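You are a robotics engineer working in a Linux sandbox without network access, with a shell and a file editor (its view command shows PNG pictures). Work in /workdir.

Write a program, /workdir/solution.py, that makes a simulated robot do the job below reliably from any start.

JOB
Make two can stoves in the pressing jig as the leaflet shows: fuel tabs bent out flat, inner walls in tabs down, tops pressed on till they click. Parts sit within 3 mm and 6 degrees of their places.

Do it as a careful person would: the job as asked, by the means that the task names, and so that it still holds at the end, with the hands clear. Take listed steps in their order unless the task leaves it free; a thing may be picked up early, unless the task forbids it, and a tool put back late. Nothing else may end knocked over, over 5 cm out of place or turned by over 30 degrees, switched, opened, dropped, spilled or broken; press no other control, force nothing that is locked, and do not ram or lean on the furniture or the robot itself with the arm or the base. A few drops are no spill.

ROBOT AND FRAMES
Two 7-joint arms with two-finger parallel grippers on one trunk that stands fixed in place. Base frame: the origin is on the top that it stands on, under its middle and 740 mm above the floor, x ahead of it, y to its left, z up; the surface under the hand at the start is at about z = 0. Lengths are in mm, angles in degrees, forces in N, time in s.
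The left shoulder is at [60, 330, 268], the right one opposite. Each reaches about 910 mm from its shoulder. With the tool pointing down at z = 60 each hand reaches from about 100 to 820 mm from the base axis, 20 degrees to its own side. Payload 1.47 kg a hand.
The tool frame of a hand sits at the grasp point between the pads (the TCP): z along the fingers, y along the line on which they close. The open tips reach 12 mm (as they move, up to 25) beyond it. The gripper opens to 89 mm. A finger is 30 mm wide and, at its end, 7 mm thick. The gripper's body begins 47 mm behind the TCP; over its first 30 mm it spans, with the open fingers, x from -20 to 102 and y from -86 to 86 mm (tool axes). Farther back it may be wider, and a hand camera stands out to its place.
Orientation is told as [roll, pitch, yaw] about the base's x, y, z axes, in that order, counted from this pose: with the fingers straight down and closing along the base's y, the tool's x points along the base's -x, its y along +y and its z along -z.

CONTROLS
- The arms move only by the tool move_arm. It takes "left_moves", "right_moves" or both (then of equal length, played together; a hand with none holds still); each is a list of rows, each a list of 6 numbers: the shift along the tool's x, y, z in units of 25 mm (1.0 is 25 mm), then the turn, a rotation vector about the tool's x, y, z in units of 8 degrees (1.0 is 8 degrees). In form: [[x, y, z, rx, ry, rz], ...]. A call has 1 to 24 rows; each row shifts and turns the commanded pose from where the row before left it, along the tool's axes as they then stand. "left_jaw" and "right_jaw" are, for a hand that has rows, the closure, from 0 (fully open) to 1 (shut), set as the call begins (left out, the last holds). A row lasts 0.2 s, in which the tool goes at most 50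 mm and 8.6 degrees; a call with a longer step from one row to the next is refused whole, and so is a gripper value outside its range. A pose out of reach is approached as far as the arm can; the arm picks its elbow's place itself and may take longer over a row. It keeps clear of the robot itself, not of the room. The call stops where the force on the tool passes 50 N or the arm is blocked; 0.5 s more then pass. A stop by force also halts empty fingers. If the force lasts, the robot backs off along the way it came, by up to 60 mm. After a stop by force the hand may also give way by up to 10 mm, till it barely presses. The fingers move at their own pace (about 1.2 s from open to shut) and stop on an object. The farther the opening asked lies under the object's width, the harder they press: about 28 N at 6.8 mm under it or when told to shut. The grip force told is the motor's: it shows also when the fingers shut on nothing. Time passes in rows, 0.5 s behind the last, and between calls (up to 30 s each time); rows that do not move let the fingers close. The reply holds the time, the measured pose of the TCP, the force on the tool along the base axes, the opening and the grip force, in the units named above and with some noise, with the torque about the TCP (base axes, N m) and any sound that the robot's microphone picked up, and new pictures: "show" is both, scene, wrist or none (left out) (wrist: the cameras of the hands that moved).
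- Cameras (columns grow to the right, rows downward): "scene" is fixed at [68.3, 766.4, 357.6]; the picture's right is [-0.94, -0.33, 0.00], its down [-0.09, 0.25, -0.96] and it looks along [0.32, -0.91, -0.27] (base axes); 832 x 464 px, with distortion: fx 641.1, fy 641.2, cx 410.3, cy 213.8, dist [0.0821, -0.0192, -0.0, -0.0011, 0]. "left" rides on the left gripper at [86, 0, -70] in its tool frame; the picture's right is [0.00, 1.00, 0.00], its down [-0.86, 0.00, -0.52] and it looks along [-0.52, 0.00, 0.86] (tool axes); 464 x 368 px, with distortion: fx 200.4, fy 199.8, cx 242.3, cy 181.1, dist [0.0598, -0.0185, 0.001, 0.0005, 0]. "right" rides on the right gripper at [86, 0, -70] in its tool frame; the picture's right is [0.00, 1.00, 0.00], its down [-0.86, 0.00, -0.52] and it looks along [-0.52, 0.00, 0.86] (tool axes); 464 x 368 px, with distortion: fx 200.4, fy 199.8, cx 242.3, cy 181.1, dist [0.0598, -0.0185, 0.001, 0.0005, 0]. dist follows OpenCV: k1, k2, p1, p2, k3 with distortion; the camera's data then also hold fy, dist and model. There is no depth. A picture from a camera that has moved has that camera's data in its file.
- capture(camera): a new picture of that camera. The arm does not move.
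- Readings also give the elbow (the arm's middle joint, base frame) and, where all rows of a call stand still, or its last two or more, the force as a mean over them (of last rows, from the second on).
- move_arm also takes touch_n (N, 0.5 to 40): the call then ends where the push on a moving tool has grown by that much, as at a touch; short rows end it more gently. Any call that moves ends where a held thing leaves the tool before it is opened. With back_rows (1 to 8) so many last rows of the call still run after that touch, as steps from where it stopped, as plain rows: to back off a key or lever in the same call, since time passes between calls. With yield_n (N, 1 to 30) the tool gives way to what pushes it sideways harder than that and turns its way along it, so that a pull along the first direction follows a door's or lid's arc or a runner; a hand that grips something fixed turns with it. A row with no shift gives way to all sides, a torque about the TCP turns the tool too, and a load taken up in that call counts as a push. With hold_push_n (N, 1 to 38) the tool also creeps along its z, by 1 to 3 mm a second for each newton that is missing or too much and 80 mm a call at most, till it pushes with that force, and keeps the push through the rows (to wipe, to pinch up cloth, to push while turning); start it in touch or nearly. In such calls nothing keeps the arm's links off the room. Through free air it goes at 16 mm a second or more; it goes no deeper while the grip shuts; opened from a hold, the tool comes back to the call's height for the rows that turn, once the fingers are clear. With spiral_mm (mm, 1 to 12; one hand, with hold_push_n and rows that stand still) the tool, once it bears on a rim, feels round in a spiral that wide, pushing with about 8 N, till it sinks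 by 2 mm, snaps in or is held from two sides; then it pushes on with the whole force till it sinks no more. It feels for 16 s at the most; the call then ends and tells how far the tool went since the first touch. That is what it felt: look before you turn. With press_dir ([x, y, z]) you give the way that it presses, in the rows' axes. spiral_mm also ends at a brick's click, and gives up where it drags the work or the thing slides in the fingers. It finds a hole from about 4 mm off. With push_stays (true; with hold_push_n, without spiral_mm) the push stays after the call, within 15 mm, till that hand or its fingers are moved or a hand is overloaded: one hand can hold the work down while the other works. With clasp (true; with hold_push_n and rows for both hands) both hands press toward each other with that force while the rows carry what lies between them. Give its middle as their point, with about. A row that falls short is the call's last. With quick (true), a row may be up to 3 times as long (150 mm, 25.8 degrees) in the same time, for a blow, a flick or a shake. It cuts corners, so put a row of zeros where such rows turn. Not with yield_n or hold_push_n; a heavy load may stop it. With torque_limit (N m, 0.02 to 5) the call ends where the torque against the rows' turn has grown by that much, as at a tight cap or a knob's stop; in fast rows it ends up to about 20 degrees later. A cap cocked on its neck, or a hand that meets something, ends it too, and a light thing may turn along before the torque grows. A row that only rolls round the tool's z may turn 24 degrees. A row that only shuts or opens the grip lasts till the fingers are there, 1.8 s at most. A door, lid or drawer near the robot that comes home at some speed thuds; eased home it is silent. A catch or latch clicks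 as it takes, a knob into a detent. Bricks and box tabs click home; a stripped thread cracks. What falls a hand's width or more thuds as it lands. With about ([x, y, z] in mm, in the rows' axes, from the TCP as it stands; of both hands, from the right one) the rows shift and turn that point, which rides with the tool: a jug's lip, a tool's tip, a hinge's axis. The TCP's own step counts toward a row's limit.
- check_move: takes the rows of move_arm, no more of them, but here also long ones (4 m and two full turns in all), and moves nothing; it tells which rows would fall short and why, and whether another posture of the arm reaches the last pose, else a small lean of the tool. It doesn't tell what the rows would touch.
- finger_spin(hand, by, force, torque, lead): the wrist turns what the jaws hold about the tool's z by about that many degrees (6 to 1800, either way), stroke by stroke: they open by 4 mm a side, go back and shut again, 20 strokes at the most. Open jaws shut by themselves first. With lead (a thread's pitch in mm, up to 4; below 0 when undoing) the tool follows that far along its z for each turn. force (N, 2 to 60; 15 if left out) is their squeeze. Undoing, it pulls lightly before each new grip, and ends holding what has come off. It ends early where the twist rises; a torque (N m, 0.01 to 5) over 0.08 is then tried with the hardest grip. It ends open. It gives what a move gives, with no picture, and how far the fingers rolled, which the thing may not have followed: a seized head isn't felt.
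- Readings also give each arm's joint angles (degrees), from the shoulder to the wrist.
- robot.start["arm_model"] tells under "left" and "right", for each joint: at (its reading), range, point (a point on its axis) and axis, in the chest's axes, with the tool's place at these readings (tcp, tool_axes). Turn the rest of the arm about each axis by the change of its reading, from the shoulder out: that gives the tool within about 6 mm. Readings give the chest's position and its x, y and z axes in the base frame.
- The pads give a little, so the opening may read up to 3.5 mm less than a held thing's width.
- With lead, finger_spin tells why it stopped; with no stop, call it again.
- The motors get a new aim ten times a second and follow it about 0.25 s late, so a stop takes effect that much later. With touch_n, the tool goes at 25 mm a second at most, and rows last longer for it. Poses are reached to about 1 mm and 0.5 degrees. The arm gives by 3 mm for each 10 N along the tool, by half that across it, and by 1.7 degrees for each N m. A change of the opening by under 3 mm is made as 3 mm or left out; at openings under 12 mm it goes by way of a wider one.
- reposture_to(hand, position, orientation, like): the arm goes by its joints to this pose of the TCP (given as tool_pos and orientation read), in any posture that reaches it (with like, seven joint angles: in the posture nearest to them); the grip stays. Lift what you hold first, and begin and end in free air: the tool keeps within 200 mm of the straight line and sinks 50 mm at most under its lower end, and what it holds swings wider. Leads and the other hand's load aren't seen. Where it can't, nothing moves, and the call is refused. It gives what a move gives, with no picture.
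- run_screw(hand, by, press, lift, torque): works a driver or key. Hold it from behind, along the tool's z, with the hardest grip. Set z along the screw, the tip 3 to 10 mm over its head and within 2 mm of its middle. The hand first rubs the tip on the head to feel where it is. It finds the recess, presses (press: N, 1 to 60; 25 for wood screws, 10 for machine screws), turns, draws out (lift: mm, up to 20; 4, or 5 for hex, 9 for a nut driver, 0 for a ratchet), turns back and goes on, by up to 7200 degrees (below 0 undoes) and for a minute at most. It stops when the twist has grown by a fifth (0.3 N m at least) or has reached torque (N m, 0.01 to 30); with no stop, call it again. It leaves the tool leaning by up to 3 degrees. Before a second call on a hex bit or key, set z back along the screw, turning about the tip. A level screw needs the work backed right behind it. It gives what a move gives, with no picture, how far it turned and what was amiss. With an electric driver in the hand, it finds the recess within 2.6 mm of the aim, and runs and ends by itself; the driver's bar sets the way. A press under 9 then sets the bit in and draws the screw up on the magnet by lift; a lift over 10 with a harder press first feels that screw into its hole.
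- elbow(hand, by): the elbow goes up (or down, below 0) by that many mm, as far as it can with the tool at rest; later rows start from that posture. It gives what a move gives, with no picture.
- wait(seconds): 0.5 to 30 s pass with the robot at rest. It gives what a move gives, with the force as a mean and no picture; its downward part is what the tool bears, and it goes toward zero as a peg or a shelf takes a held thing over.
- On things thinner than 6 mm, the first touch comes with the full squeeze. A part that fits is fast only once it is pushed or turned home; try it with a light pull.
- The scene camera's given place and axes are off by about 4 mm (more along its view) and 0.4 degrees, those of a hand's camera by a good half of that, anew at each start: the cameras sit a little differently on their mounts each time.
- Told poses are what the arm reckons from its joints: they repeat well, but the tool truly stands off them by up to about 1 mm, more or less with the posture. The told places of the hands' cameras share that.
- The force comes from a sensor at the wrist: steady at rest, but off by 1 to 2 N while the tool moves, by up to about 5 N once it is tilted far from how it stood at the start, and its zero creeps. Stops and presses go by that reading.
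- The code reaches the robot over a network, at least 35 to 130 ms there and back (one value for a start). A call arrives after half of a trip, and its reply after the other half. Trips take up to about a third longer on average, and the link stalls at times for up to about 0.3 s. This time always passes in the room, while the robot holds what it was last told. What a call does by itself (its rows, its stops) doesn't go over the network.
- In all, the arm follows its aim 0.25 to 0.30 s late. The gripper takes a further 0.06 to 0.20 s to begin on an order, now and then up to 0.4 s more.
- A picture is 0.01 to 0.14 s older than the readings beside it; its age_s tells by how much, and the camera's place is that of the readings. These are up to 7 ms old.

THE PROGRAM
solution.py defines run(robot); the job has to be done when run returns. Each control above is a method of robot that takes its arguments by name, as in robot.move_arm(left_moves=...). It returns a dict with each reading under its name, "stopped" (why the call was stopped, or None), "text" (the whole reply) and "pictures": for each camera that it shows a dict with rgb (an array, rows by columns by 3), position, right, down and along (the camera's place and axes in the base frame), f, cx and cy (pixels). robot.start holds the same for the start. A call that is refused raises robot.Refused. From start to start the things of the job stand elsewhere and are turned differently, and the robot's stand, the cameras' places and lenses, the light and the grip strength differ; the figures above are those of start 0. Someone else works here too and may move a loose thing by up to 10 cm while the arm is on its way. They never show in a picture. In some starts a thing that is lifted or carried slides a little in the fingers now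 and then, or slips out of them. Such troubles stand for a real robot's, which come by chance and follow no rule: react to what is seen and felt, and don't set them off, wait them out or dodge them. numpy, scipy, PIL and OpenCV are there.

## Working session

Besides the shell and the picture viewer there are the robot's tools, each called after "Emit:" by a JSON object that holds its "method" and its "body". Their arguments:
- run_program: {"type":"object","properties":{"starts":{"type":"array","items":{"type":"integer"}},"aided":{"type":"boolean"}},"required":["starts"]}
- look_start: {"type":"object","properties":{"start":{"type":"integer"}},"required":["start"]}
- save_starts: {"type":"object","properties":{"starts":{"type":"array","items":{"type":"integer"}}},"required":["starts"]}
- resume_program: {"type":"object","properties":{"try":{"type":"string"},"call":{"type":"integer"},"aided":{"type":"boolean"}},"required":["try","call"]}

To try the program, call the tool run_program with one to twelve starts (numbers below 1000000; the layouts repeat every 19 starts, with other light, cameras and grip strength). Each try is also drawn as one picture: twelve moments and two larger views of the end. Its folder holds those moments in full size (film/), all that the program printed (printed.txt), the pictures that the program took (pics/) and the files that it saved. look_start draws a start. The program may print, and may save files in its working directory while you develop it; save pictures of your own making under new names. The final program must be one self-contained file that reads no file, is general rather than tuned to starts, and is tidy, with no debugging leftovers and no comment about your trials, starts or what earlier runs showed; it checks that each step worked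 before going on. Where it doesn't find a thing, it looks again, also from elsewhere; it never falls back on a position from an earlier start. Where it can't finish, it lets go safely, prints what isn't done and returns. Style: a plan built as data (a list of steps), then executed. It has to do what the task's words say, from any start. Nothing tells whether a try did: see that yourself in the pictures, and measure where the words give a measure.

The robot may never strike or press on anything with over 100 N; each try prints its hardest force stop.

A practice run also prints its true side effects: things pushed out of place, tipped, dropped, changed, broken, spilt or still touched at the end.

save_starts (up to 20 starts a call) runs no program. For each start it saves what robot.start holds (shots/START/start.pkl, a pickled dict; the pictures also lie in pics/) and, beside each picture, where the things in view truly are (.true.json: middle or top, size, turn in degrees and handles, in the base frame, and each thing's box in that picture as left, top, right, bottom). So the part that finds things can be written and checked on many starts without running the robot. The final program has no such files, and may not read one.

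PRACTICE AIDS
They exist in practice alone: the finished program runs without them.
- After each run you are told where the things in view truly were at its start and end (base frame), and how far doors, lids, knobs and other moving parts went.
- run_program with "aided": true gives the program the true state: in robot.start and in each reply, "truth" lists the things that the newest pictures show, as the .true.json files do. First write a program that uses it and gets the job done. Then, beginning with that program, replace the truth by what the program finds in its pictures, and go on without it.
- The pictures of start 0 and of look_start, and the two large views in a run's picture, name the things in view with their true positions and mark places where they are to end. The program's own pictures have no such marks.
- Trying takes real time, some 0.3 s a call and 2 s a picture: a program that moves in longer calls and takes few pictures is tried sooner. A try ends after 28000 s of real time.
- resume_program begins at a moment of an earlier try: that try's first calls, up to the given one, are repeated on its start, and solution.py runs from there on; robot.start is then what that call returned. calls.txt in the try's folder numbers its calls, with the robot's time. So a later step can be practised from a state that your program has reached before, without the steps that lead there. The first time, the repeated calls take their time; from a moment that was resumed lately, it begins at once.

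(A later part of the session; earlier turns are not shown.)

View /workdir/pics/w.png

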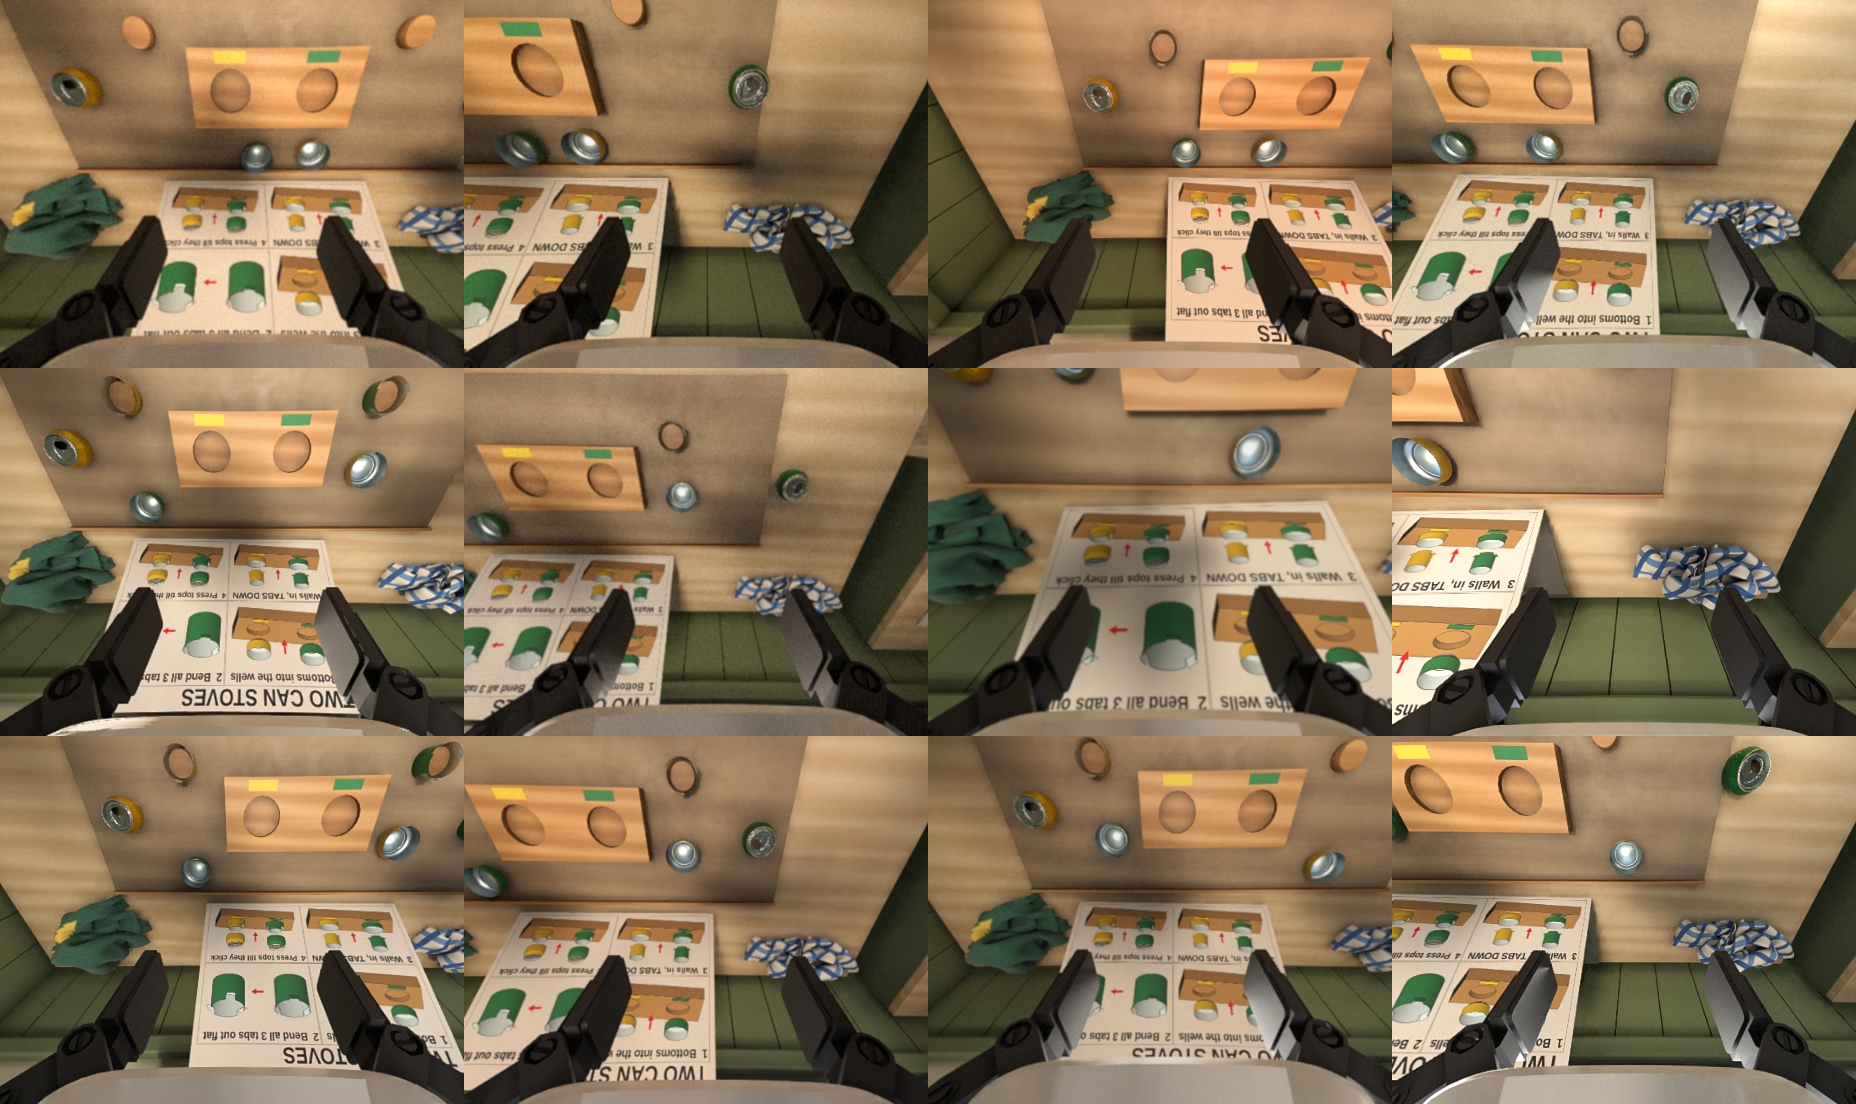

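```bash
mkdir -p /workdir/dev && cd /workdir/dev && cat > xlib.py <<'EOF'
import numpy as np, pickle, json, math, time
from scipy.spatial.transform import Rotation as Rot
from PIL import Image
R0 = np.diag([-1., 1., -1.])
def rpy(r,p,y): return Rot.from_euler('xyz',[r,p,y],degrees=True).as_matrix() @ R0
def to_rpy(R): return Rot.from_matrix(R @ R0.T).as_euler('xyz',degrees=True)
class X:
    def __init__(s, robot):
        s.r=robot; s.last=robot.start; s.n=0; s.truth={}; s.upd(robot.start)
    def upd(s, rep):
        if 'left_tool_pos' in rep: s.last=rep
        for t in rep.get('truth') or []: s.truth[t['name']]=t
        return rep
    def pose(s,h): return np.array(s.last[h+'_tool_pos'],float), rpy(*s.last[h+'_orientation'])
    def rows(s,h,way,step=45,turn=8):
        p,R=s.pose(h); out=[]
        for q,Q in way:
            q=np.array(q,float); Q=R if Q is None else Q
            rv=Rot.from_matrix(R.T@Q).as_rotvec()
            n=max(1,int(np.ceil(max(np.linalg.norm(q-p)/step,np.degrees(np.linalg.norm(rv))/turn))))
            d=(q-p)/n
            for i in range(n):
                out.append(list(R.T@d/25)+list(np.degrees(rv)/n/8))
                R=R@Rot.from_rotvec(rv/n).as_matrix()
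            p=q
        return [[float(v) for v in r] for r in out]
    def go(s,h,p,R=None,width=None,step=45,via=(),pad=0,turn=8,**kw):
        rows=s.rows(h,list(via)+[(p,R)],step,turn)+[[0]*6]*pad
        if width is not None: kw[h+'_jaw']=float(np.clip(1-width/89,0,1))
        for i in range(0,len(rows),24):
            rep=s.upd(s.r.move_arm(**{h+'_moves':rows[i:i+24]},**kw))
            if rep['stopped']: print('STOP',rep['stopped']); break
        return rep
    def jaw(s,h,width):
        return s.upd(s.r.move_arm(**{h+'_moves':[[0]*6],h+'_jaw':float(np.clip(1-width/89,0,1))}))
    def st(s,h,tag=''):
        l=s.last; print(tag,h,l['clock'],l[h+'_tool_pos'],l[h+'_orientation'],'F',l[h+'_contact_force'],'M',l[h+'_moment'],'w',l[h+'_width'],l[h+'_finger_force'],l.get('stopped'),l.get('sound',''))
    def snap(s,c,tag):
        rep=s.upd(s.r.capture(camera=c)); pic=rep['pictures'][c]
        pickle.dump({'pic':pic,'truth':rep.get('truth'),'rd':{k:v for k,v in s.last.items() if k not in('pictures','truth')}},open(f'{tag}.pkl','wb'))
        return pic
    def tabs(s,col): return {n.split()[0]:t['now'] for n,t in s.truth.items() if col in n and 'tab' in n}
CAM=np.array([86,0,-70.]); AL=np.array([-.5174,0,.8558])
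def view(target,dist,R):
    return np.array(target,float)-R@(CAM+AL*dist)
EOF
cat > e1.py <<'EOF'
def run(robot):
    x=X(robot); h='right'
    print(robot.start['truth'])
    w=np.array([265,-295,40.])
    x.go(h,[265,-295,200],rpy(0,0,0)); x.st(h); print(x.last['text'])
    x.snap(h,'a0'); print(x.last['text'])
    x.go(h,[265,-295,75],rpy(0,0,0)); x.st(h); x.snap(h,'a1')
    x.go(h,[265+60,-295,70],rpy(0,0,0)); x.st(h); x.snap(h,'a2')
    x.go(h,[265,-295,70],rpy(0,0,0),width=0,pad=6); x.st(h); x.snap(h,'a3')
    x.go(h,[265,-295,70],rpy(0,0,50)); x.st(h); x.snap(h,'a4')
    x.go(h,[335+20,-405,75],rpy(0,0,0),width=89,via=[([265,-295,100],None)]); x.st(h); x.snap(h,'a5')
    x.go(h,[335+20,-165,75],rpy(0,0,0),via=[([335,-405,100],None)]); x.st(h); x.snap(h,'a6')
    x.go(h,[441,-251,75],rpy(0,0,0)); x.st(h); x.snap(h,'a7')
    x.go(h,[400,-251,200],rpy(0,0,0))
    x.go(h,[420,-105,200],rpy(0,0,0));x.snap(h,'a8')
    x.go(h,[350,-105,300],rpy(0,30,0));x.snap(h,'a9'); x.st(h)
    x.go(h,[400,-105,250],rpy(0,-25,0));x.snap(h,'a10'); x.st(h)
EOF
cat > mk.sh <<'EOF'
#!/bin/bash
cd /workdir/dev; cat "$@" > ../solution.py
EOF
chmod +x mk.sh; ./mk.sh xlib.py e1.py
cat > mont.py <<'EOF'
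import sys,pickle,numpy as np
from PIL import Image,ImageDraw
# usage: mont.py out cols scale crop(x0,y0,x1,y1|-) files...
out,cols,sc,crop=sys.argv[1],int(sys.argv[2]),float(sys.argv[3]),sys.argv[4]
ims=[]
for f in sys.argv[5:]:
    im=Image.fromarray(pickle.load(open(f,'rb'))['pic']['rgb']) if f.endswith('pkl') else Image.open(f).convert('RGB')
    if crop!='-': im=im.crop(tuple(map(int,crop.split(','))))
    im=im.resize((int(im.width*sc),int(im.height*sc)),Image.BICUBIC); ImageDraw.Draw(im).text((3,3),f.split('/')[-1],fill=(0,255,255)); ims.append(im)
W=max(i.width for i in ims);H=max(i.height for i in ims)
M=Image.new('RGB',(W*cols,H*((len(ims)+cols-1)//cols)))
for i,im in enumerate(ims): M.paste(im,((i%cols)*W,(i//cols)*H))
M.save(out)
EOF
```

```text
(no output)
```

Emit:
{"method": "run_program", "body": {"starts": [1], "aided": true}}

```text
start 1: the program ran to its end; ended at 20 s after 23 calls; force stops 0; side effects: none; picture: runs/003_start1/film.png
truly, at the start (base frame, mm): green can bottom middle [441.0, -251.0, 23.0], turned -166.0 degrees; green inner wall middle [265.0, 85.0, 27.0], turned 90.0 degrees; yellow can bottom middle [439.0, -84.0, 23.0], turned -2.0 degrees; yellow inner wall middle [265.0, -295.0, 27.0], turned 90.0 degrees; green can top middle [345.0, 169.0, 27.0], turned 165.0 degrees; yellow can top middle [335.0, -405.0, 27.0], turned -90.0 degrees; three dot green fuel tab middle [257.0, 105.0, 42.0], turned to 25.0 degrees (shut 0.0, open 90.0); one dot green fuel tab middle [251.0, 68.0, 42.0], turned to 25.0 degrees (shut 0.0, open 90.0); one dot yellow fuel tab middle [252.0, -312.0, 42.0], turned to 25.0 degrees (shut 0.0, open 90.0); pressing jig middle [335.0, -105.0, 24.0], turned -90.0 degrees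; stove leaflet middle [611.0, -79.0, 133.0], turned -91.0 degrees; stove making board middle [335.0, -105.0, 15.0], turned -90.0 degrees
truly, at the end (base frame, mm): green can bottom middle [441.0, -251.0, 23.0], turned -166.0 degrees; green inner wall middle [265.0, 85.0, 27.0], turned 90.0 degrees; yellow can bottom middle [439.0, -84.0, 23.0], turned -2.0 degrees; yellow inner wall middle [265.0, -296.0, 27.0], turned 90.0 degrees; green can top middle [345.0, 169.0, 27.0], turned 165.0 degrees; yellow can top middle [335.0, -405.0, 27.0], turned -90.0 degrees; pressing jig middle [335.0, -105.0, 24.0], turned -90.0 degrees; stove making board middle [335.0, -105.0, 15.0], turned -90.0 degrees; stove leaflet middle [611.0, -79.0, 133.0], turned -91.0 degrees; three dot green fuel tab middle [257.0, 105.0, 42.0], turned to 25.0 degrees (shut 0.0, open 90.0); one dot green fuel tab middle [251.0, 68.0, 42.0], turned to 25.0 degrees (shut 0.0, open 90.0)
truly, parts that move: three dot green fuel tab turns from 0 (shut) to 90 (open) degrees: 25 at the start, 25 to 25 on the way, 25 at the end; one dot green fuel tab turns from 0 (shut) to 90 (open) degrees: 25 at the start, 25 to 25 on the way, 25 at the end; one dot yellow fuel tab turns from 0 (shut) to 90 (open) degrees: 25 at the start, 25 to 25 on the way, 25 at the end; three dot yellow fuel tab turns from 0 (shut) to 90 (open) degrees: 25 at the start, 25 to 25 on the way, 25 at the end; two dot yellow fuel tab turns from 0 (shut) to 90 (open) degrees: 25 at the start, 25 to 25 on the way, 25 at the end; two dot green fuel tab turns from 0 (shut) to 90 (open) degrees: 25 at the start, 25 to 25 on the way, 25 at the end
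88.7 0.0 None 
clock: 1.4
left_tool_pos: [381.1, 88.5, 321.3]
left_orientation: [0.0, 0.0, 0.0]
left_contact_force: [0.0, 0.0, 0.0]
left_moment: [0.0, 0.0, 0.0]
left_width: 88.7
left_finger_force: 0.1
left_joint angles: [48.1, -15.3, -9.7, 117.2, -2.6, 77.9, -140.7]
left_elbow: [47.9, 356.0, 564.0]
right_tool_pos: [264.8, -295.1, 199.7]
right_orientation: [-0.1, -0.1, 0.0]
right_contact_force: [-0.2, -0.1, -0.2]
right_moment: [0.01, -0.02, 0.0]
right_width: 88.7
right_finger_force: 0.0
right_joint angles: [57.3, -71.9, -36.2, 161.4, -34.3, 87.2, -133.6]
right_elbow: [-57.1, -569.9, 399.2]
right joints allow a turn about the tool's z of: [350.0, -80.0]
chest position: [0.1, -0.0, 267.9]
chest axes: [[1.0, -0.0001, 0.0], [0.0001, 1.0, 0.0], [0.0, 0.0, 1.0]]
clock: 1.4
left_tool_pos: [381.1, 88.5, 321.3]
left_orientation: [0.0, 0.0, 0.0]
left_contact_force: [0.0, 0.0, 0.0]
left_moment: [0.0, 0.0, 0.0]
left_width: 88.7
left_finger_force: 0.1
left_joint angles: [48.1, -15.3, -9.7, 117.2, -2.6, 77.9, -140.7]
left_elbow: [47.9, 356.0, 564.0]
right_tool_pos: [264.8, -295.1, 199.7]
right_orientation: [-0.1, -0.1, 0.0]
right_contact_force: [-0.2, -0.1, -0.2]
right_moment: [0.01, -0.02, 0.0]
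right_width: 88.7
right_finger_force: 0.0
right_joint angles: [57.3, -71.9, -36.2, 161.4, -34.3, 87.2, -133.6]
right_elbow: [-57.1, -569.9, 399.2]
right joints allow a turn about the tool's z of: [350.0, -80.0]
chest position: [0.1, -0.0, 267.9]
chest axes: [[1.0, -0.0001, 0.0], [0.0001, 1.0, 0.0], [0.0, 0.0, 1.0]]
 right 2.7 [264.5, -294.6, 75.7] [0.0, 0.2, 0.0] F [-0.1, 0.0, 0.3] M [0.0, -0.01, -0.01] w 88.7 0.0 None 
 right 3.8 [325.7, -296.1, 69.7] [-0.1, 0.2, 0.0] F [-0.1, -0.1, 0.0] M [0.01, -0.02, 0.0] w 88.7 0.1 None 
 right 6.1 [264.5, -294.1, 69.6] [0.1, -0.3, 0.1] F [0.1, 0.2, -0.3] M [-0.03, 0.02, 0.0] w 0.0 21.4 None 
 right 8.2 [265.0, -294.5, 70.1] [0.3, -0.3, 50.0] F [0.0, -0.2, 0.0] M [0.05, -0.01, -0.01] w 0.0 21.2 None 
 right 10.5 [355.5, -406.5, 75.9] [-0.1, 0.0, 0.0] F [0.2, -0.1, -0.5] M [0.01, 0.03, 0.0] w 88.7 0.1 None 
 right 12.5 [354.7, -163.2, 74.2] [-0.5, 0.1, 0.0] F [0.1, 0.6, -0.3] M [-0.06, 0.01, 0.01] w 88.7 0.1 None 
 right 13.9 [440.9, -252.3, 74.6] [0.4, 0.3, 0.0] F [0.3, 0.2, -0.1] M [-0.04, 0.04, -0.01] w 88.7 0.1 None 
 right 18.2 [350.9, -107.0, 300.2] [0.1, 29.9, -0.1] F [0.9, -1.6, 0.2] M [0.21, 0.09, -0.13] w 88.7 0.0 None 
 right 20.3 [399.8, -104.1, 250.3] [-0.1, -24.5, 0.0] F [-0.1, 0.8, 0.1] M [-0.09, -0.01, -0.05] w 88.7 0.1 None
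```

```bash
cd /workdir/runs/003_start1; ls . film pics; cat calls.txt | cut -c1-200 | head -8; head -c 1500 printed.txt; python3 ../../dev/mont.py ../../pics/t.png 3 1.4 - a1.pkl a2.pkl a3.pkl a4.pkl a5.pkl a6.pkl a7.pkl a8.pkl a10.pkl
```

```text
.:
a0.pkl
a1.pkl
a10.pkl
a2.pkl
a3.pkl
a4.pkl
a5.pkl
a6.pkl
a7.pkl
a8.pkl
a9.pkl
calls.txt
film
film.png
pics
printed.txt
solution.py

film:
00_0s.png
01_0s.png
02_6s.png
03_6s.png
04_6s.png
05_13s.png
06_13s.png
07_18s.png
08_18s.png
09_18s.png
10_20s.png
11_20s.png

pics:
000_left.json
000_left.png
000_right.json
000_right.png
000_scene.json
000_scene.png
002_right.json
002_right.png
004_right.json
004_right.png
006_right.json
006_right.png
009_right.json
009_right.png
011_right.json
011_right.png
013_right.json
013_right.png
016_right.json
016_right.png
018_right.json
018_right.png
021_right.json
021_right.png
024_right.json
024_right.png
026_right.json
026_right.png
1 1.4 s move_arm
2 1.5 s capture
3 2.7 s move_arm
4 2.8 s capture
5 3.8 s move_arm
6 3.9 s capture
7 6.1 s move_arm
8 6.1 s capture
[{'name': 'green can bottom', 'centre': [441.0, -251.0, 23.0], 'size': [60.0, 60.0, 27.0], 'yaw': -166.0, 'tilt': 0, 'foot_top_z': [9.0, 36.0]}, {'name': 'green inner wall', 'centre': [265.0, 85.0, 27.0], 'size': [43.0, 43.0, 36.0], 'yaw': 90.0, 'tilt': 0, 'foot_top_z': [9.0, 45.0]}, {'name': 'yellow can bottom', 'centre': [439.0, -84.0, 23.0], 'size': [60.0, 60.0, 27.0], 'yaw': -2.0, 'tilt': 0, 'foot_top_z': [9.0, 36.0]}, {'name': 'yellow inner wall', 'centre': [265.0, -295.0, 27.0], 'size': [43.0, 43.0, 36.0], 'yaw': 90.0, 'tilt': 0, 'foot_top_z': [9.0, 45.0]}, {'name': 'green can top', 'centre': [345.0, 169.0, 27.0], 'size': [57.0, 57.0, 35.0], 'yaw': 165.0, 'tilt': 0, 'foot_top_z': [9.0, 44.0]}, {'name': 'yellow can top', 'centre':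 [335.0, -405.0, 27.0], 'size': [57.0, 57.0, 35.0], 'yaw': -90.0, 'tilt': 0, 'foot_top_z': [9.0, 44.0]}, {'name': 'three dot green fuel tab', 'centre': [257.0, 105.0, 42.0], 'handles': [[257.0, 106.0, 43.0]], 'moves': 'turns', 'axis': [-0.93, -0.37, 0.0], 'pivot': [258.0, 104.0, 39.0], 'now': 25.0, 'shut_open': [0.0, 90.0]}, {'name': 'one dot green fuel tab', 'centre': [251.0, 68.0, 42.0], 'handles': [[251.0, 68.0, 43.0]], 'moves': 'turns', 'axis': [0.78, -0.62, 0.0], 'pivot': [252.0, 69.0, 39.0], 'now': 25.0, 'shut_open': [0.0, 90.0]}, {'name': 'one dot yellow fuel tab', 'centre': [252.0, -312.0, 42.0], 'handles': [[251.0, -312.0, 43.0]], 'moves': 'turns', 'axis': [0.78, -0.62, 0.0], 'pivot': [252.0, -311.0, 39.0], 'now': 25.0, 'shut_open': [0.
```

View /workdir/pics/t.png

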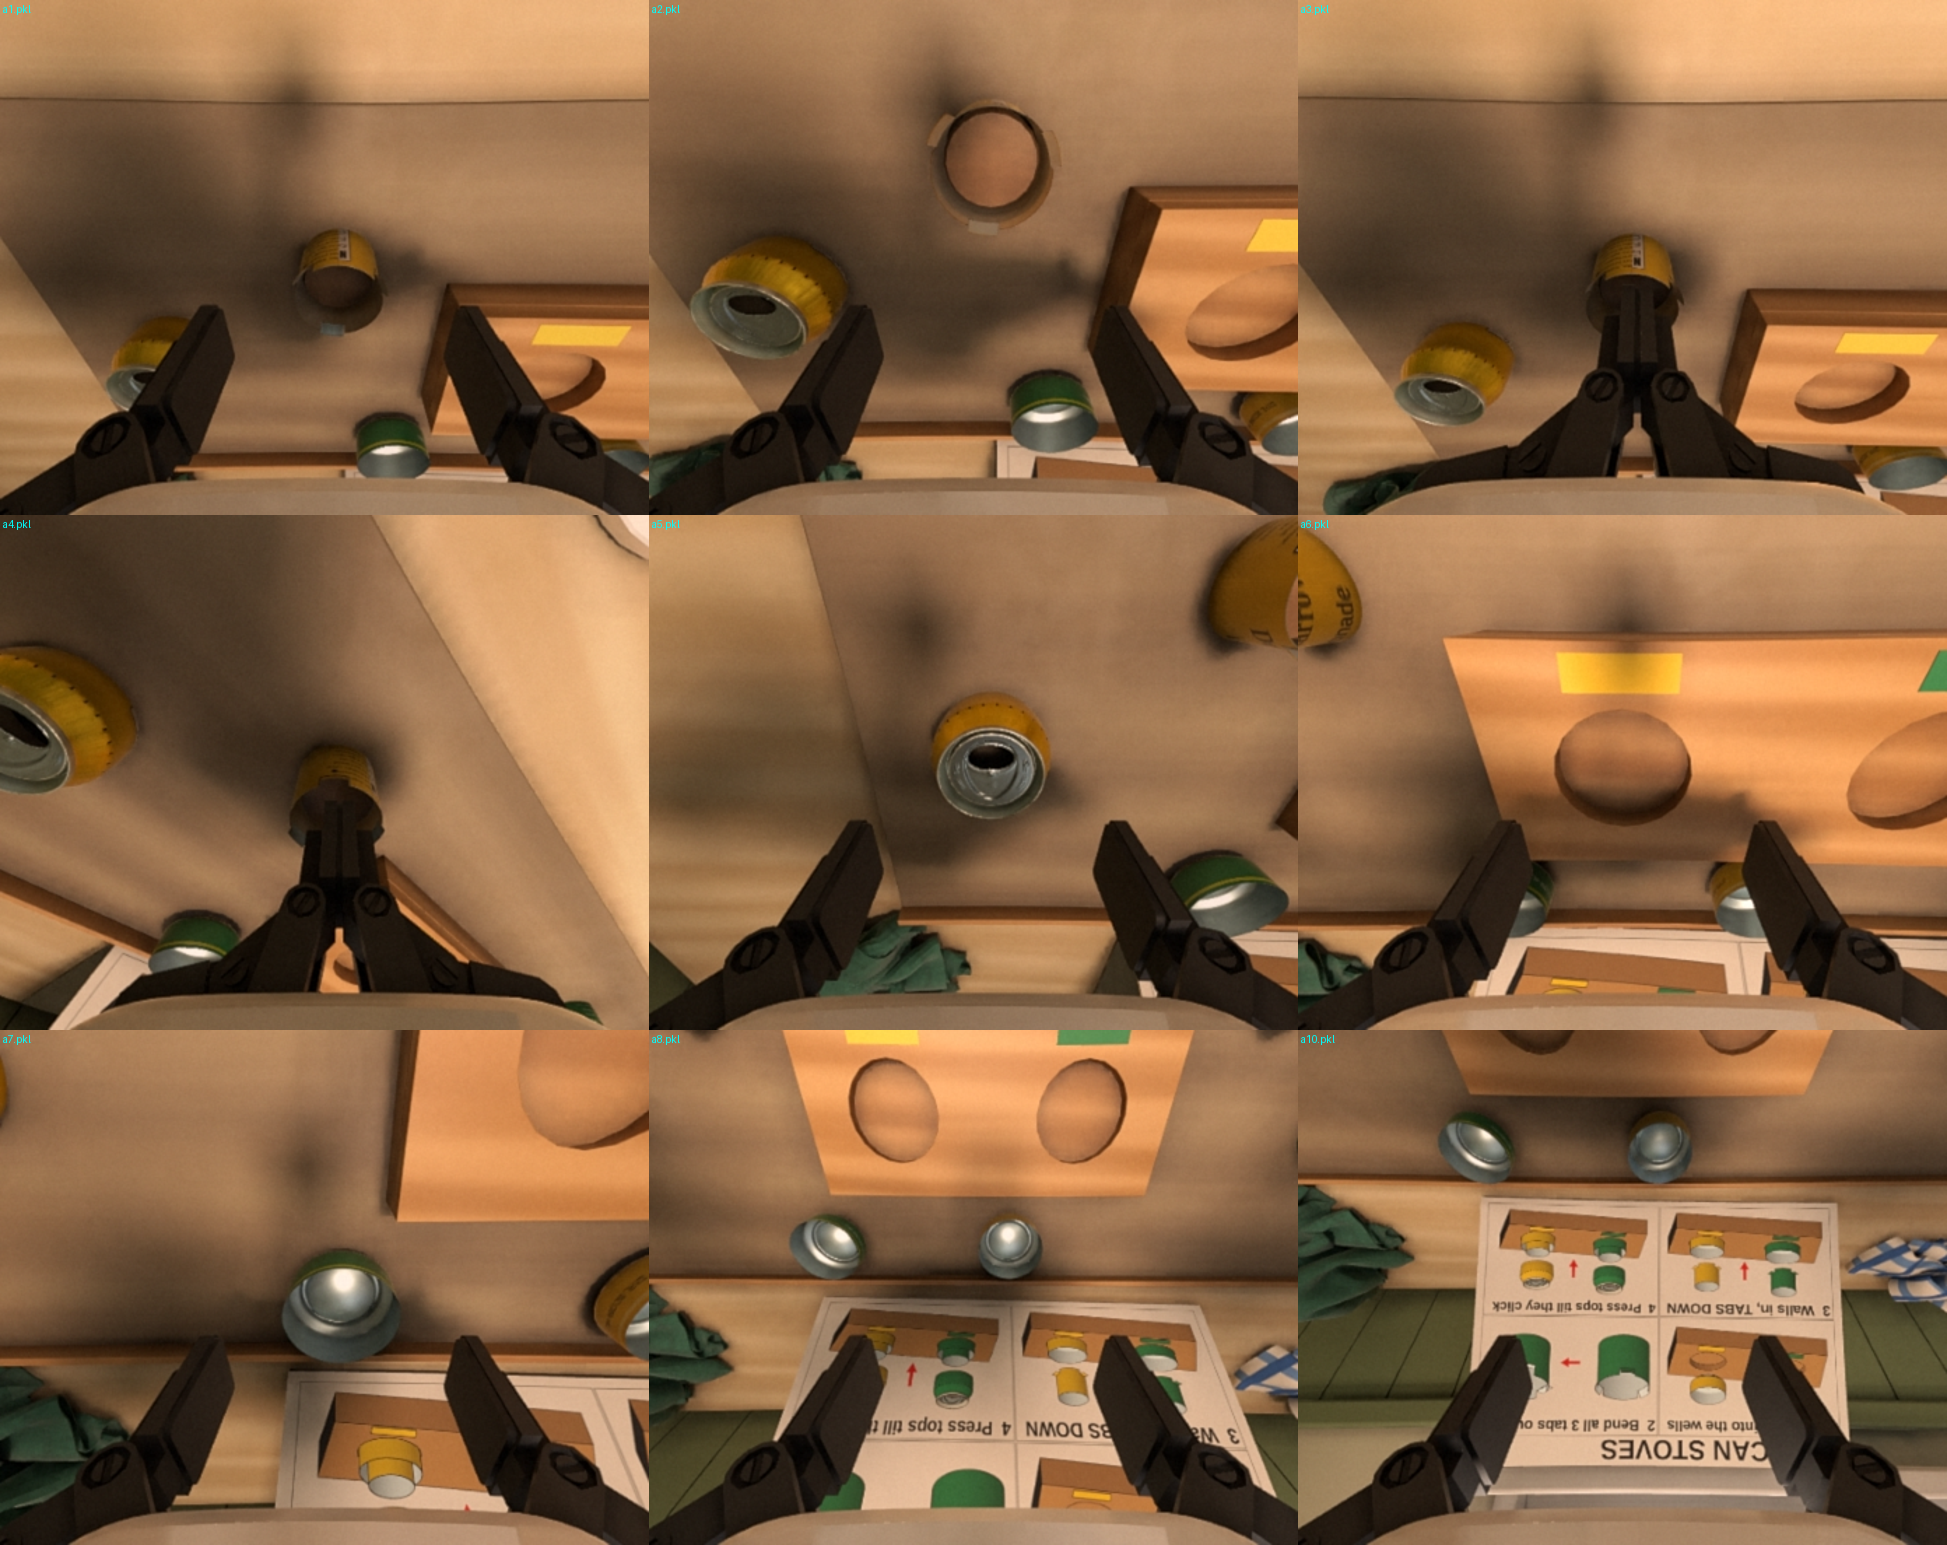

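```bash
cd /workdir/dev && cat > cam.py <<'EOF'
import numpy as np, cv2, pickle
def load(f): return pickle.load(open(f,'rb'))
def proj(pic,P):
    P=np.asarray(P,float); d=P-np.array(pic['position'])
    z=d@np.array(pic['along']); x=d@np.array(pic['right'])/z; y=d@np.array(pic['down'])/z
    k1,k2,p1,p2,k3=pic['dist']; r2=x*x+y*y; g=1+k1*r2+k2*r2*r2+k3*r2**3
    xd=x*g+2*p1*x*y+p2*(r2+2*x*x); yd=y*g+p1*(r2+2*y*y)+2*p2*x*y
    return np.stack([pic['f']*xd+pic['cx'],pic['fy']*yd+pic['cy']],-1)
def ray(pic,uv):
    K=np.array([[pic['f'],0,pic['cx']],[0,pic['fy'],pic['cy']],[0,0,1]])
    n=cv2.undistortPoints(np.asarray(uv,float).reshape(-1,1,2),K,np.array(pic['dist'],float)).reshape(-1,2)
    return n[:,:1]*np.array(pic['right'])+n[:,1:]*np.array(pic['down'])+np.array(pic['along'])
def onz(pic,uv,z):
    d=ray(pic,uv); c=np.array(pic['position']); return c+d*((z-c[2])/d[:,2])[:,None]
def rect(pic,c,z,half,res):
    n=int(2*half/res); a=(np.arange(n)-n/2+.5)*res
    Y,Xx=np.meshgrid(c[1]-a,c[0]-a)
    uv=proj(pic,np.stack([Xx,Y,np.full_like(Y,z)],-1)).astype(np.float32)
    return cv2.remap(pic['rgb'],uv[...,0],uv[...,1],cv2.INTER_CUBIC)
def grid(im,half,res,st=10):
    im=im.copy(); n=im.shape[0]
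    for v in np.arange(-half//st*st,half+1,st):
        k=int(n/2+v/res)
        for u in np.arange(-half//st*st,half+1,st):
            cv2.circle(im,(k,int(n/2+u/res)),1,(0,255,255),-1)
    return im
def tile(ims,cols,out):
    H=max(i.shape[0] for i in ims);W=max(i.shape[1] for i in ims)
    M=np.zeros((H*((len(ims)+cols-1)//cols),W*cols,3),np.uint8)
    for i,im in enumerate(ims): M[(i//cols)*H:(i//cols)*H+im.shape[0],(i%cols)*W:(i%cols)*W+im.shape[1]]=im
    cv2.imwrite(out,M[...,::-1])
EOF
python3 -c "
from cam import *
L=lambda n: load(f'../runs/003_start1/{n}.pkl')['pic']
ims=[grid(rect(L('a2'),(265,-295),45,35,.125),35,.125,5),grid(rect(L('a1'),(265,-295),45,35,.125),35,.125,5),grid(rect(L('a4'),(265,-295),45,35,.125),35,.125,5),
grid(rect(L('a6'),(335,-165),39,70,.25),70,.25,10),grid(rect(L('a5'),(335,-405),44,35,.125),35,.125,5),grid(rect(L('a7'),(441,-251),36,35,.125),35,.125,5)]
tile(ims,3,'../pics/t.png')
"
```

```text
(no output)
```

View /workdir/pics/t.png

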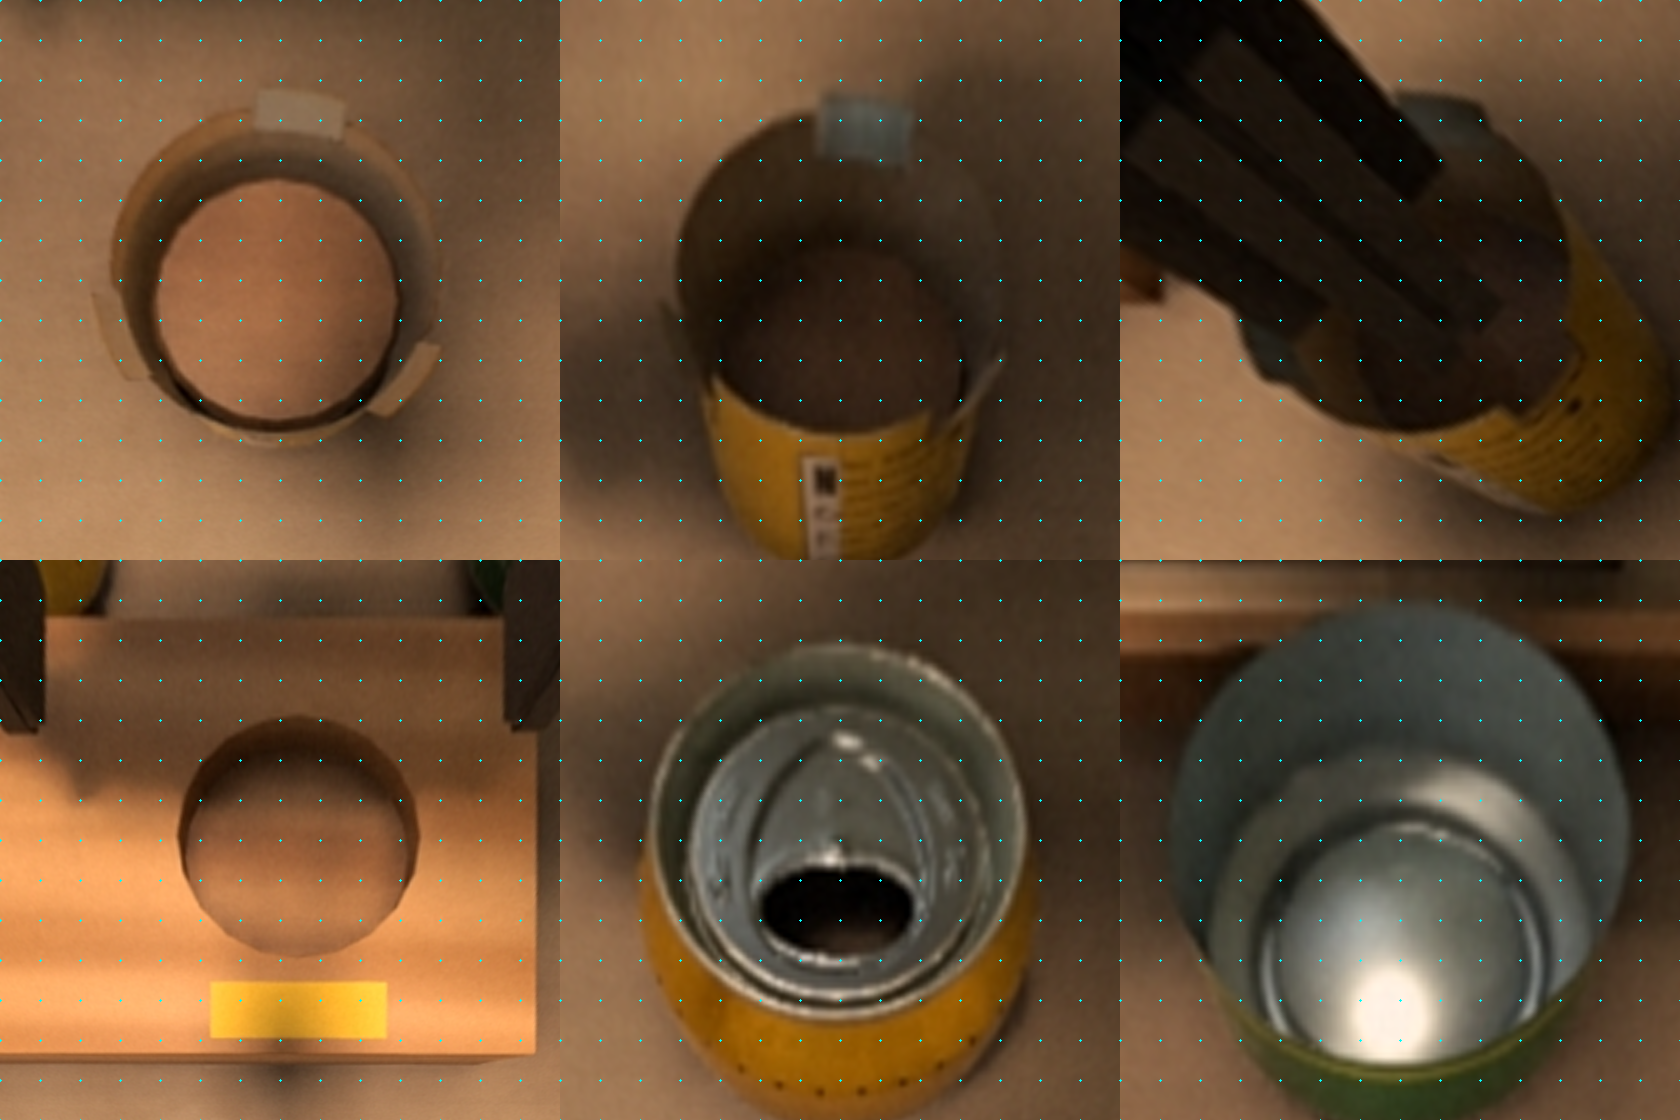

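```bash
cd /workdir/dev && python3 - <<'EOF'
s=open('xlib.py').read()
s=s.replace("s.truth={}; s.upd(robot.start)","s.truth={}; s.upd(robot.start); s.cmd={h:s.pose(h) for h in('left','right')}")
s=s.replace("p,R=s.pose(h); out=[]","p,R=s.cmd[h]; out=[]")
s=s.replace("            p=q\n","            p=q\n        s.cmd[h]=(p,R)\n")
s=s.replace("if rep['stopped']: print('STOP',rep['stopped']); break","if rep['stopped']: s.cmd[h]=s.pose(h); break")
open('xlib.py','w').write(s)
EOF
cat > e2.py <<'EOF'
def run(robot):
    x=X(robot); h='right'
    for w in [0,15,30,43,57,70,89]:
        x.go(h,[335,-105,80],rpy(0,0,90),width=w,pad=4)
        x.go(h,[335,-105,45],step=2,touch_n=3); x.st(h,f'w{w}')
        if w==0:
            print(x.last['text'][:300])
            x.go(h,x.cmd[h][0],pad=3); x.st(h,'  still')
            x.go(h,x.cmd[h][0]+[0,0,-2],pad=3); x.st(h,'  -2')
            x.go(h,x.cmd[h][0]+[0,0,-2],pad=3); x.st(h,'  -2')
            x.go(h,x.cmd[h][0]+[0,0,14],pad=3); x.st(h,'  +14')
    x.go(h,[335,-105,90]); x.st(h)
    x.go(h,[335,-170,80],rpy(0,0,0),width=0,pad=4); x.st(h)
    x.go(h,[335,-170,30],step=3,touch_n=3); x.st(h,'well')
    x.go(h,[335,-170,100]); x.st(h)
    x.go(h,[265,-295,100]);x.go(h,[265,-295,80]); x.st(h)
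    x.go(h,[265,-295,30],step=3,touch_n=3); x.st(h,'post')
    x.go(h,[265,-295,100]); x.st(h)
    x.go(h,[441,-251,100]);x.go(h,[441,-251,70]);x.go(h,[441,-251,20],step=3,touch_n=3); x.st(h,'bottom inside')
    x.go(h,[441,-251,100]);
    x.go(h,[335,-405,100]);x.go(h,[335,-405,80]);x.go(h,[335,-405,30],step=3,touch_n=3); x.st(h,'top lid')
    x.go(h,[335,-405,100]);
    x.jaw(h,89)
    for c,z,tag in [([335,-405],38,'top'),([441,-251],43,'bottom'),([265,-295],50,'wall')]:
        x.go(h,c+[100],rpy(0,0,0),width=75,pad=3); x.go(h,c+[z],step=15); x.st(h,tag)
        w0={'top':57,'bottom':60,'wall':43}[tag]
        for w in [w0+1,w0-3,w0-7,w0-12]:
            x.jaw(h,w); x.go(h,x.cmd[h][0],pad=2); x.st(h,f'  ask {w}')
        x.snap(h,'g_'+tag)
        x.jaw(h,75); x.go(h,c+[100])
EOF
./mk.sh xlib.py e2.py
```

```text
(no output)
```

Emit:
{"method": "run_program", "body": {"starts": [1], "aided": true}}

```text
start 1: the program ran to its end; ended at 120 s after 74 calls; force stops 0; side effects: none; picture: runs/004_start1/film.png
truly, at the start (base frame, mm): green can bottom middle [441.0, -251.0, 23.0], turned -166.0 degrees; green inner wall middle [265.0, 85.0, 27.0], turned 90.0 degrees; yellow can bottom middle [439.0, -84.0, 23.0], turned -2.0 degrees; yellow inner wall middle [265.0, -295.0, 27.0], turned 90.0 degrees; green can top middle [345.0, 169.0, 27.0], turned 165.0 degrees; yellow can top middle [335.0, -405.0, 27.0], turned -90.0 degrees; three dot green fuel tab middle [257.0, 105.0, 42.0], turned to 25.0 degrees (shut 0.0, open 90.0); one dot green fuel tab middle [251.0, 68.0, 42.0], turned to 25.0 degrees (shut 0.0, open 90.0); one dot yellow fuel tab middle [252.0, -312.0, 42.0], turned to 25.0 degrees (shut 0.0, open 90.0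); pressing jig middle [335.0, -105.0, 24.0], turned -90.0 degrees; stove leaflet middle [611.0, -79.0, 133.0], turned -91.0 degrees; stove making board middle [335.0, -105.0, 15.0], turned -90.0 degrees
truly, at the end (base frame, mm): green can bottom middle [441.0, -250.0, 23.0], turned -166.0 degrees; green inner wall middle [265.0, 85.0, 27.0], turned 90.0 degrees; yellow can bottom middle [439.0, -84.0, 23.0], turned -2.0 degrees; yellow inner wall middle [265.0, -295.0, 27.0], turned 91.0 degrees; green can top middle [345.0, 169.0, 27.0], turned 165.0 degrees; yellow can top middle [335.0, -404.0, 27.0], turned -90.0 degrees; one dot yellow fuel tab middle [252.0, -312.0, 42.0], turned to 23.3 degrees (shut 0.0, open 90.0); two dot yellow fuel tab middle [287.0, -298.0, 42.0], turned to 25.0 degrees (shut 0.0, open 90.0); pressing jig middle [335.0, -105.0, 24.0], turned -90.0 degrees; stove making board middle [335.0, -105.0, 15.0], turned -90.0 degrees; three dot green fuel tab middle [257.0, 105.0, 42.0], turned to 25.0 degrees (shut 0.0, open 90.0); one dot green fuel tab middle [251.0, 68.0, 42.0], turned to 25.0 degrees (shut 0.0, open 90.0); stove leaflet middle [611.0, -79.0, 133.0], turned -91.0 degrees; green camp t-shirt middle [596.0, -535.0, 35.0], its own corners (two of the hem, then the upper outer ends) [[677.0, -539.0, 2.0], [601.0, -558.0, 1.0], [580.0, -436.0, 1.0], [657.0, -608.0, 3.0]], the middle of its top edge [504.0, -482.0, 2.0], 17% lying open
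truly, parts that move: three dot green fuel tab turns from 0 (shut) to 90 (open) degrees: 25 at the start, 25 to 25 on the way, 25 at the end; one dot green fuel tab turns from 0 (shut) to 90 (open) degrees: 25 at the start, 25 to 25 on the way, 25 at the end; one dot yellow fuel tab turns from 0 (shut) to 90 (open) degrees: 25 at the start, 23.3 to 25 on the way, 23.3 at the end; three dot yellow fuel tab turns from 0 (shut) to 90 (open) degrees: 1.9 at the start, 1.9 to 1.9 on the way, 1.9 at the end; two dot yellow fuel tab turns from 0 (shut) to 90 (open) degrees: 25 at the start, 25 to 25 on the way, 25 at the end
hanged by as much as was asked; the commanded pose now lies on the row's line, as far along as the tool got 
 right 55.0 [264.9, -294.9, 99.9] [0.1, 0.0, 0.0] F [0.5, -0.3, -0.1] M [0.05, 0.06, 0.0] w 0.0 23.2 None 
bottom inside right 62.0 [441.7, -251.0, 42.8] [0.1, 0.1, 0.0] F [0.2, -0.2, 0.3] M [0.01, 0.06, 0.01] w 0.0 21.9 stopped in row 12 (right hand): the force on the tool changed by as much as was asked; the commanded pose now lies on the row's line, as far along as the tool got 
top lid right 69.9 [334.5, -405.8, 64.1] [0.1, 0.2, -0.1] F [-0.3, -0.1, 1.4] M [0.0, 0.0, 0.0] w 0.0 22.4 stopped in row 7 (right hand): the force on the tool changed by as much as was asked; the commanded pose now lies on the row's line, as far along as the tool got 
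top right 75.8 [335.2, -403.8, 37.6] [0.1, 0.2, 0.0] F [0.2, -0.1, -0.2] M [0.01, 0.04, 0.01] w 74.9 0.1 None 
  ask 58 right 78.2 [335.2, -403.8, 37.8] [-0.4, 0.0, 0.0] F [0.1, -0.4, 0.0] M [0.05, 0.01, 0.01] w 58.0 0.0 None 
  ask 54 right 80.8 [335.2, -403.8, 37.9] [-0.4, 0.0, 0.0] F [0.2, -0.2, 0.4] M [0.03, 0.02, 0.01] w 56.9 18.5 None 
  ask 50 right 82.8 [335.2, -403.8, 37.9] [-0.4, 0.0, 0.0] F [0.3, -0.3, 0.5] M [0.05, 0.04, 0.01] w 56.9 17.8 None 
  ask 45 right 85.5 [335.2, -403.8, 37.9] [-0.4, 0.0, 0.0] F [0.2, -0.1, 0.1] M [0.0, 0.04, 0.01] w 56.9 27.2 None 
bottom right 91.6 [440.9, -250.7, 42.3] [0.0, -0.1, -0.1] F [0.4, -0.2, -0.1] M [0.02, 0.05, 0.01] w 74.9 0.0 None 
  ask 61 right 94.0 [440.4, -249.8, 42.1] [0.0, -0.1, 0.0] F [0.5, -0.3, -0.2] M [0.06, 0.07, 0.01] w 60.8 0.1 None 
  ask 57 right 96.6 [440.4, -249.8, 42.2] [0.0, -0.1, 0.0] F [0.5, -0.2, 0.4] M [0.04, 0.08, 0.01] w 59.6 17.5 None 
  ask 53 right 98.7 [440.4, -249.8, 42.2] [0.0, -0.1, 0.0] F [0.3, -0.3, 0.1] M [0.05, 0.04, 0.01] w 59.6 17.8 None 
  ask 48 right 101.2 [440.4, -249.8, 42.2] [0.0, -0.1, 0.0] F [0.3, -0.3, 0.2] M [0.04, 0.06, 0.01] w 59.2 27.4 None 
wall right 107.2 [264.6, -295.0, 49.5] [0.0, 0.0, 0.0] F [0.4, 0.0, 0.2] M [0.0, 0.07, 0.0] w 75.2 0.0 None 
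  ask 44 right 109.8 [264.5, -294.8, 49.3] [0.0, -0.1, 0.0] F [0.2, 0.0, 0.0] M [-0.01, 0.03, 0.0] w 44.8 1.4 None 
  ask 40 right 112.6 [264.5, -294.8, 49.5] [0.0, -0.1, 0.0] F [0.3, 0.1, 0.2] M [-0.02, 0.07, 0.0] w 42.8 16.3 None 
  ask 36 right 114.7 [264.5, -294.8, 49.5] [0.0, -0.1, 0.0] F [0.4, 0.3, 0.2] M [-0.04, 0.08, 0.0] w 42.8 16.7 None 
  ask 31 right 117.2 [264.5, -294.8, 49.6] [0.0, -0.1, 0.0] F [0.2, 0.0, 0.1] M [0.0, 0.06, 0.0] w 42.8 26.5 None
```

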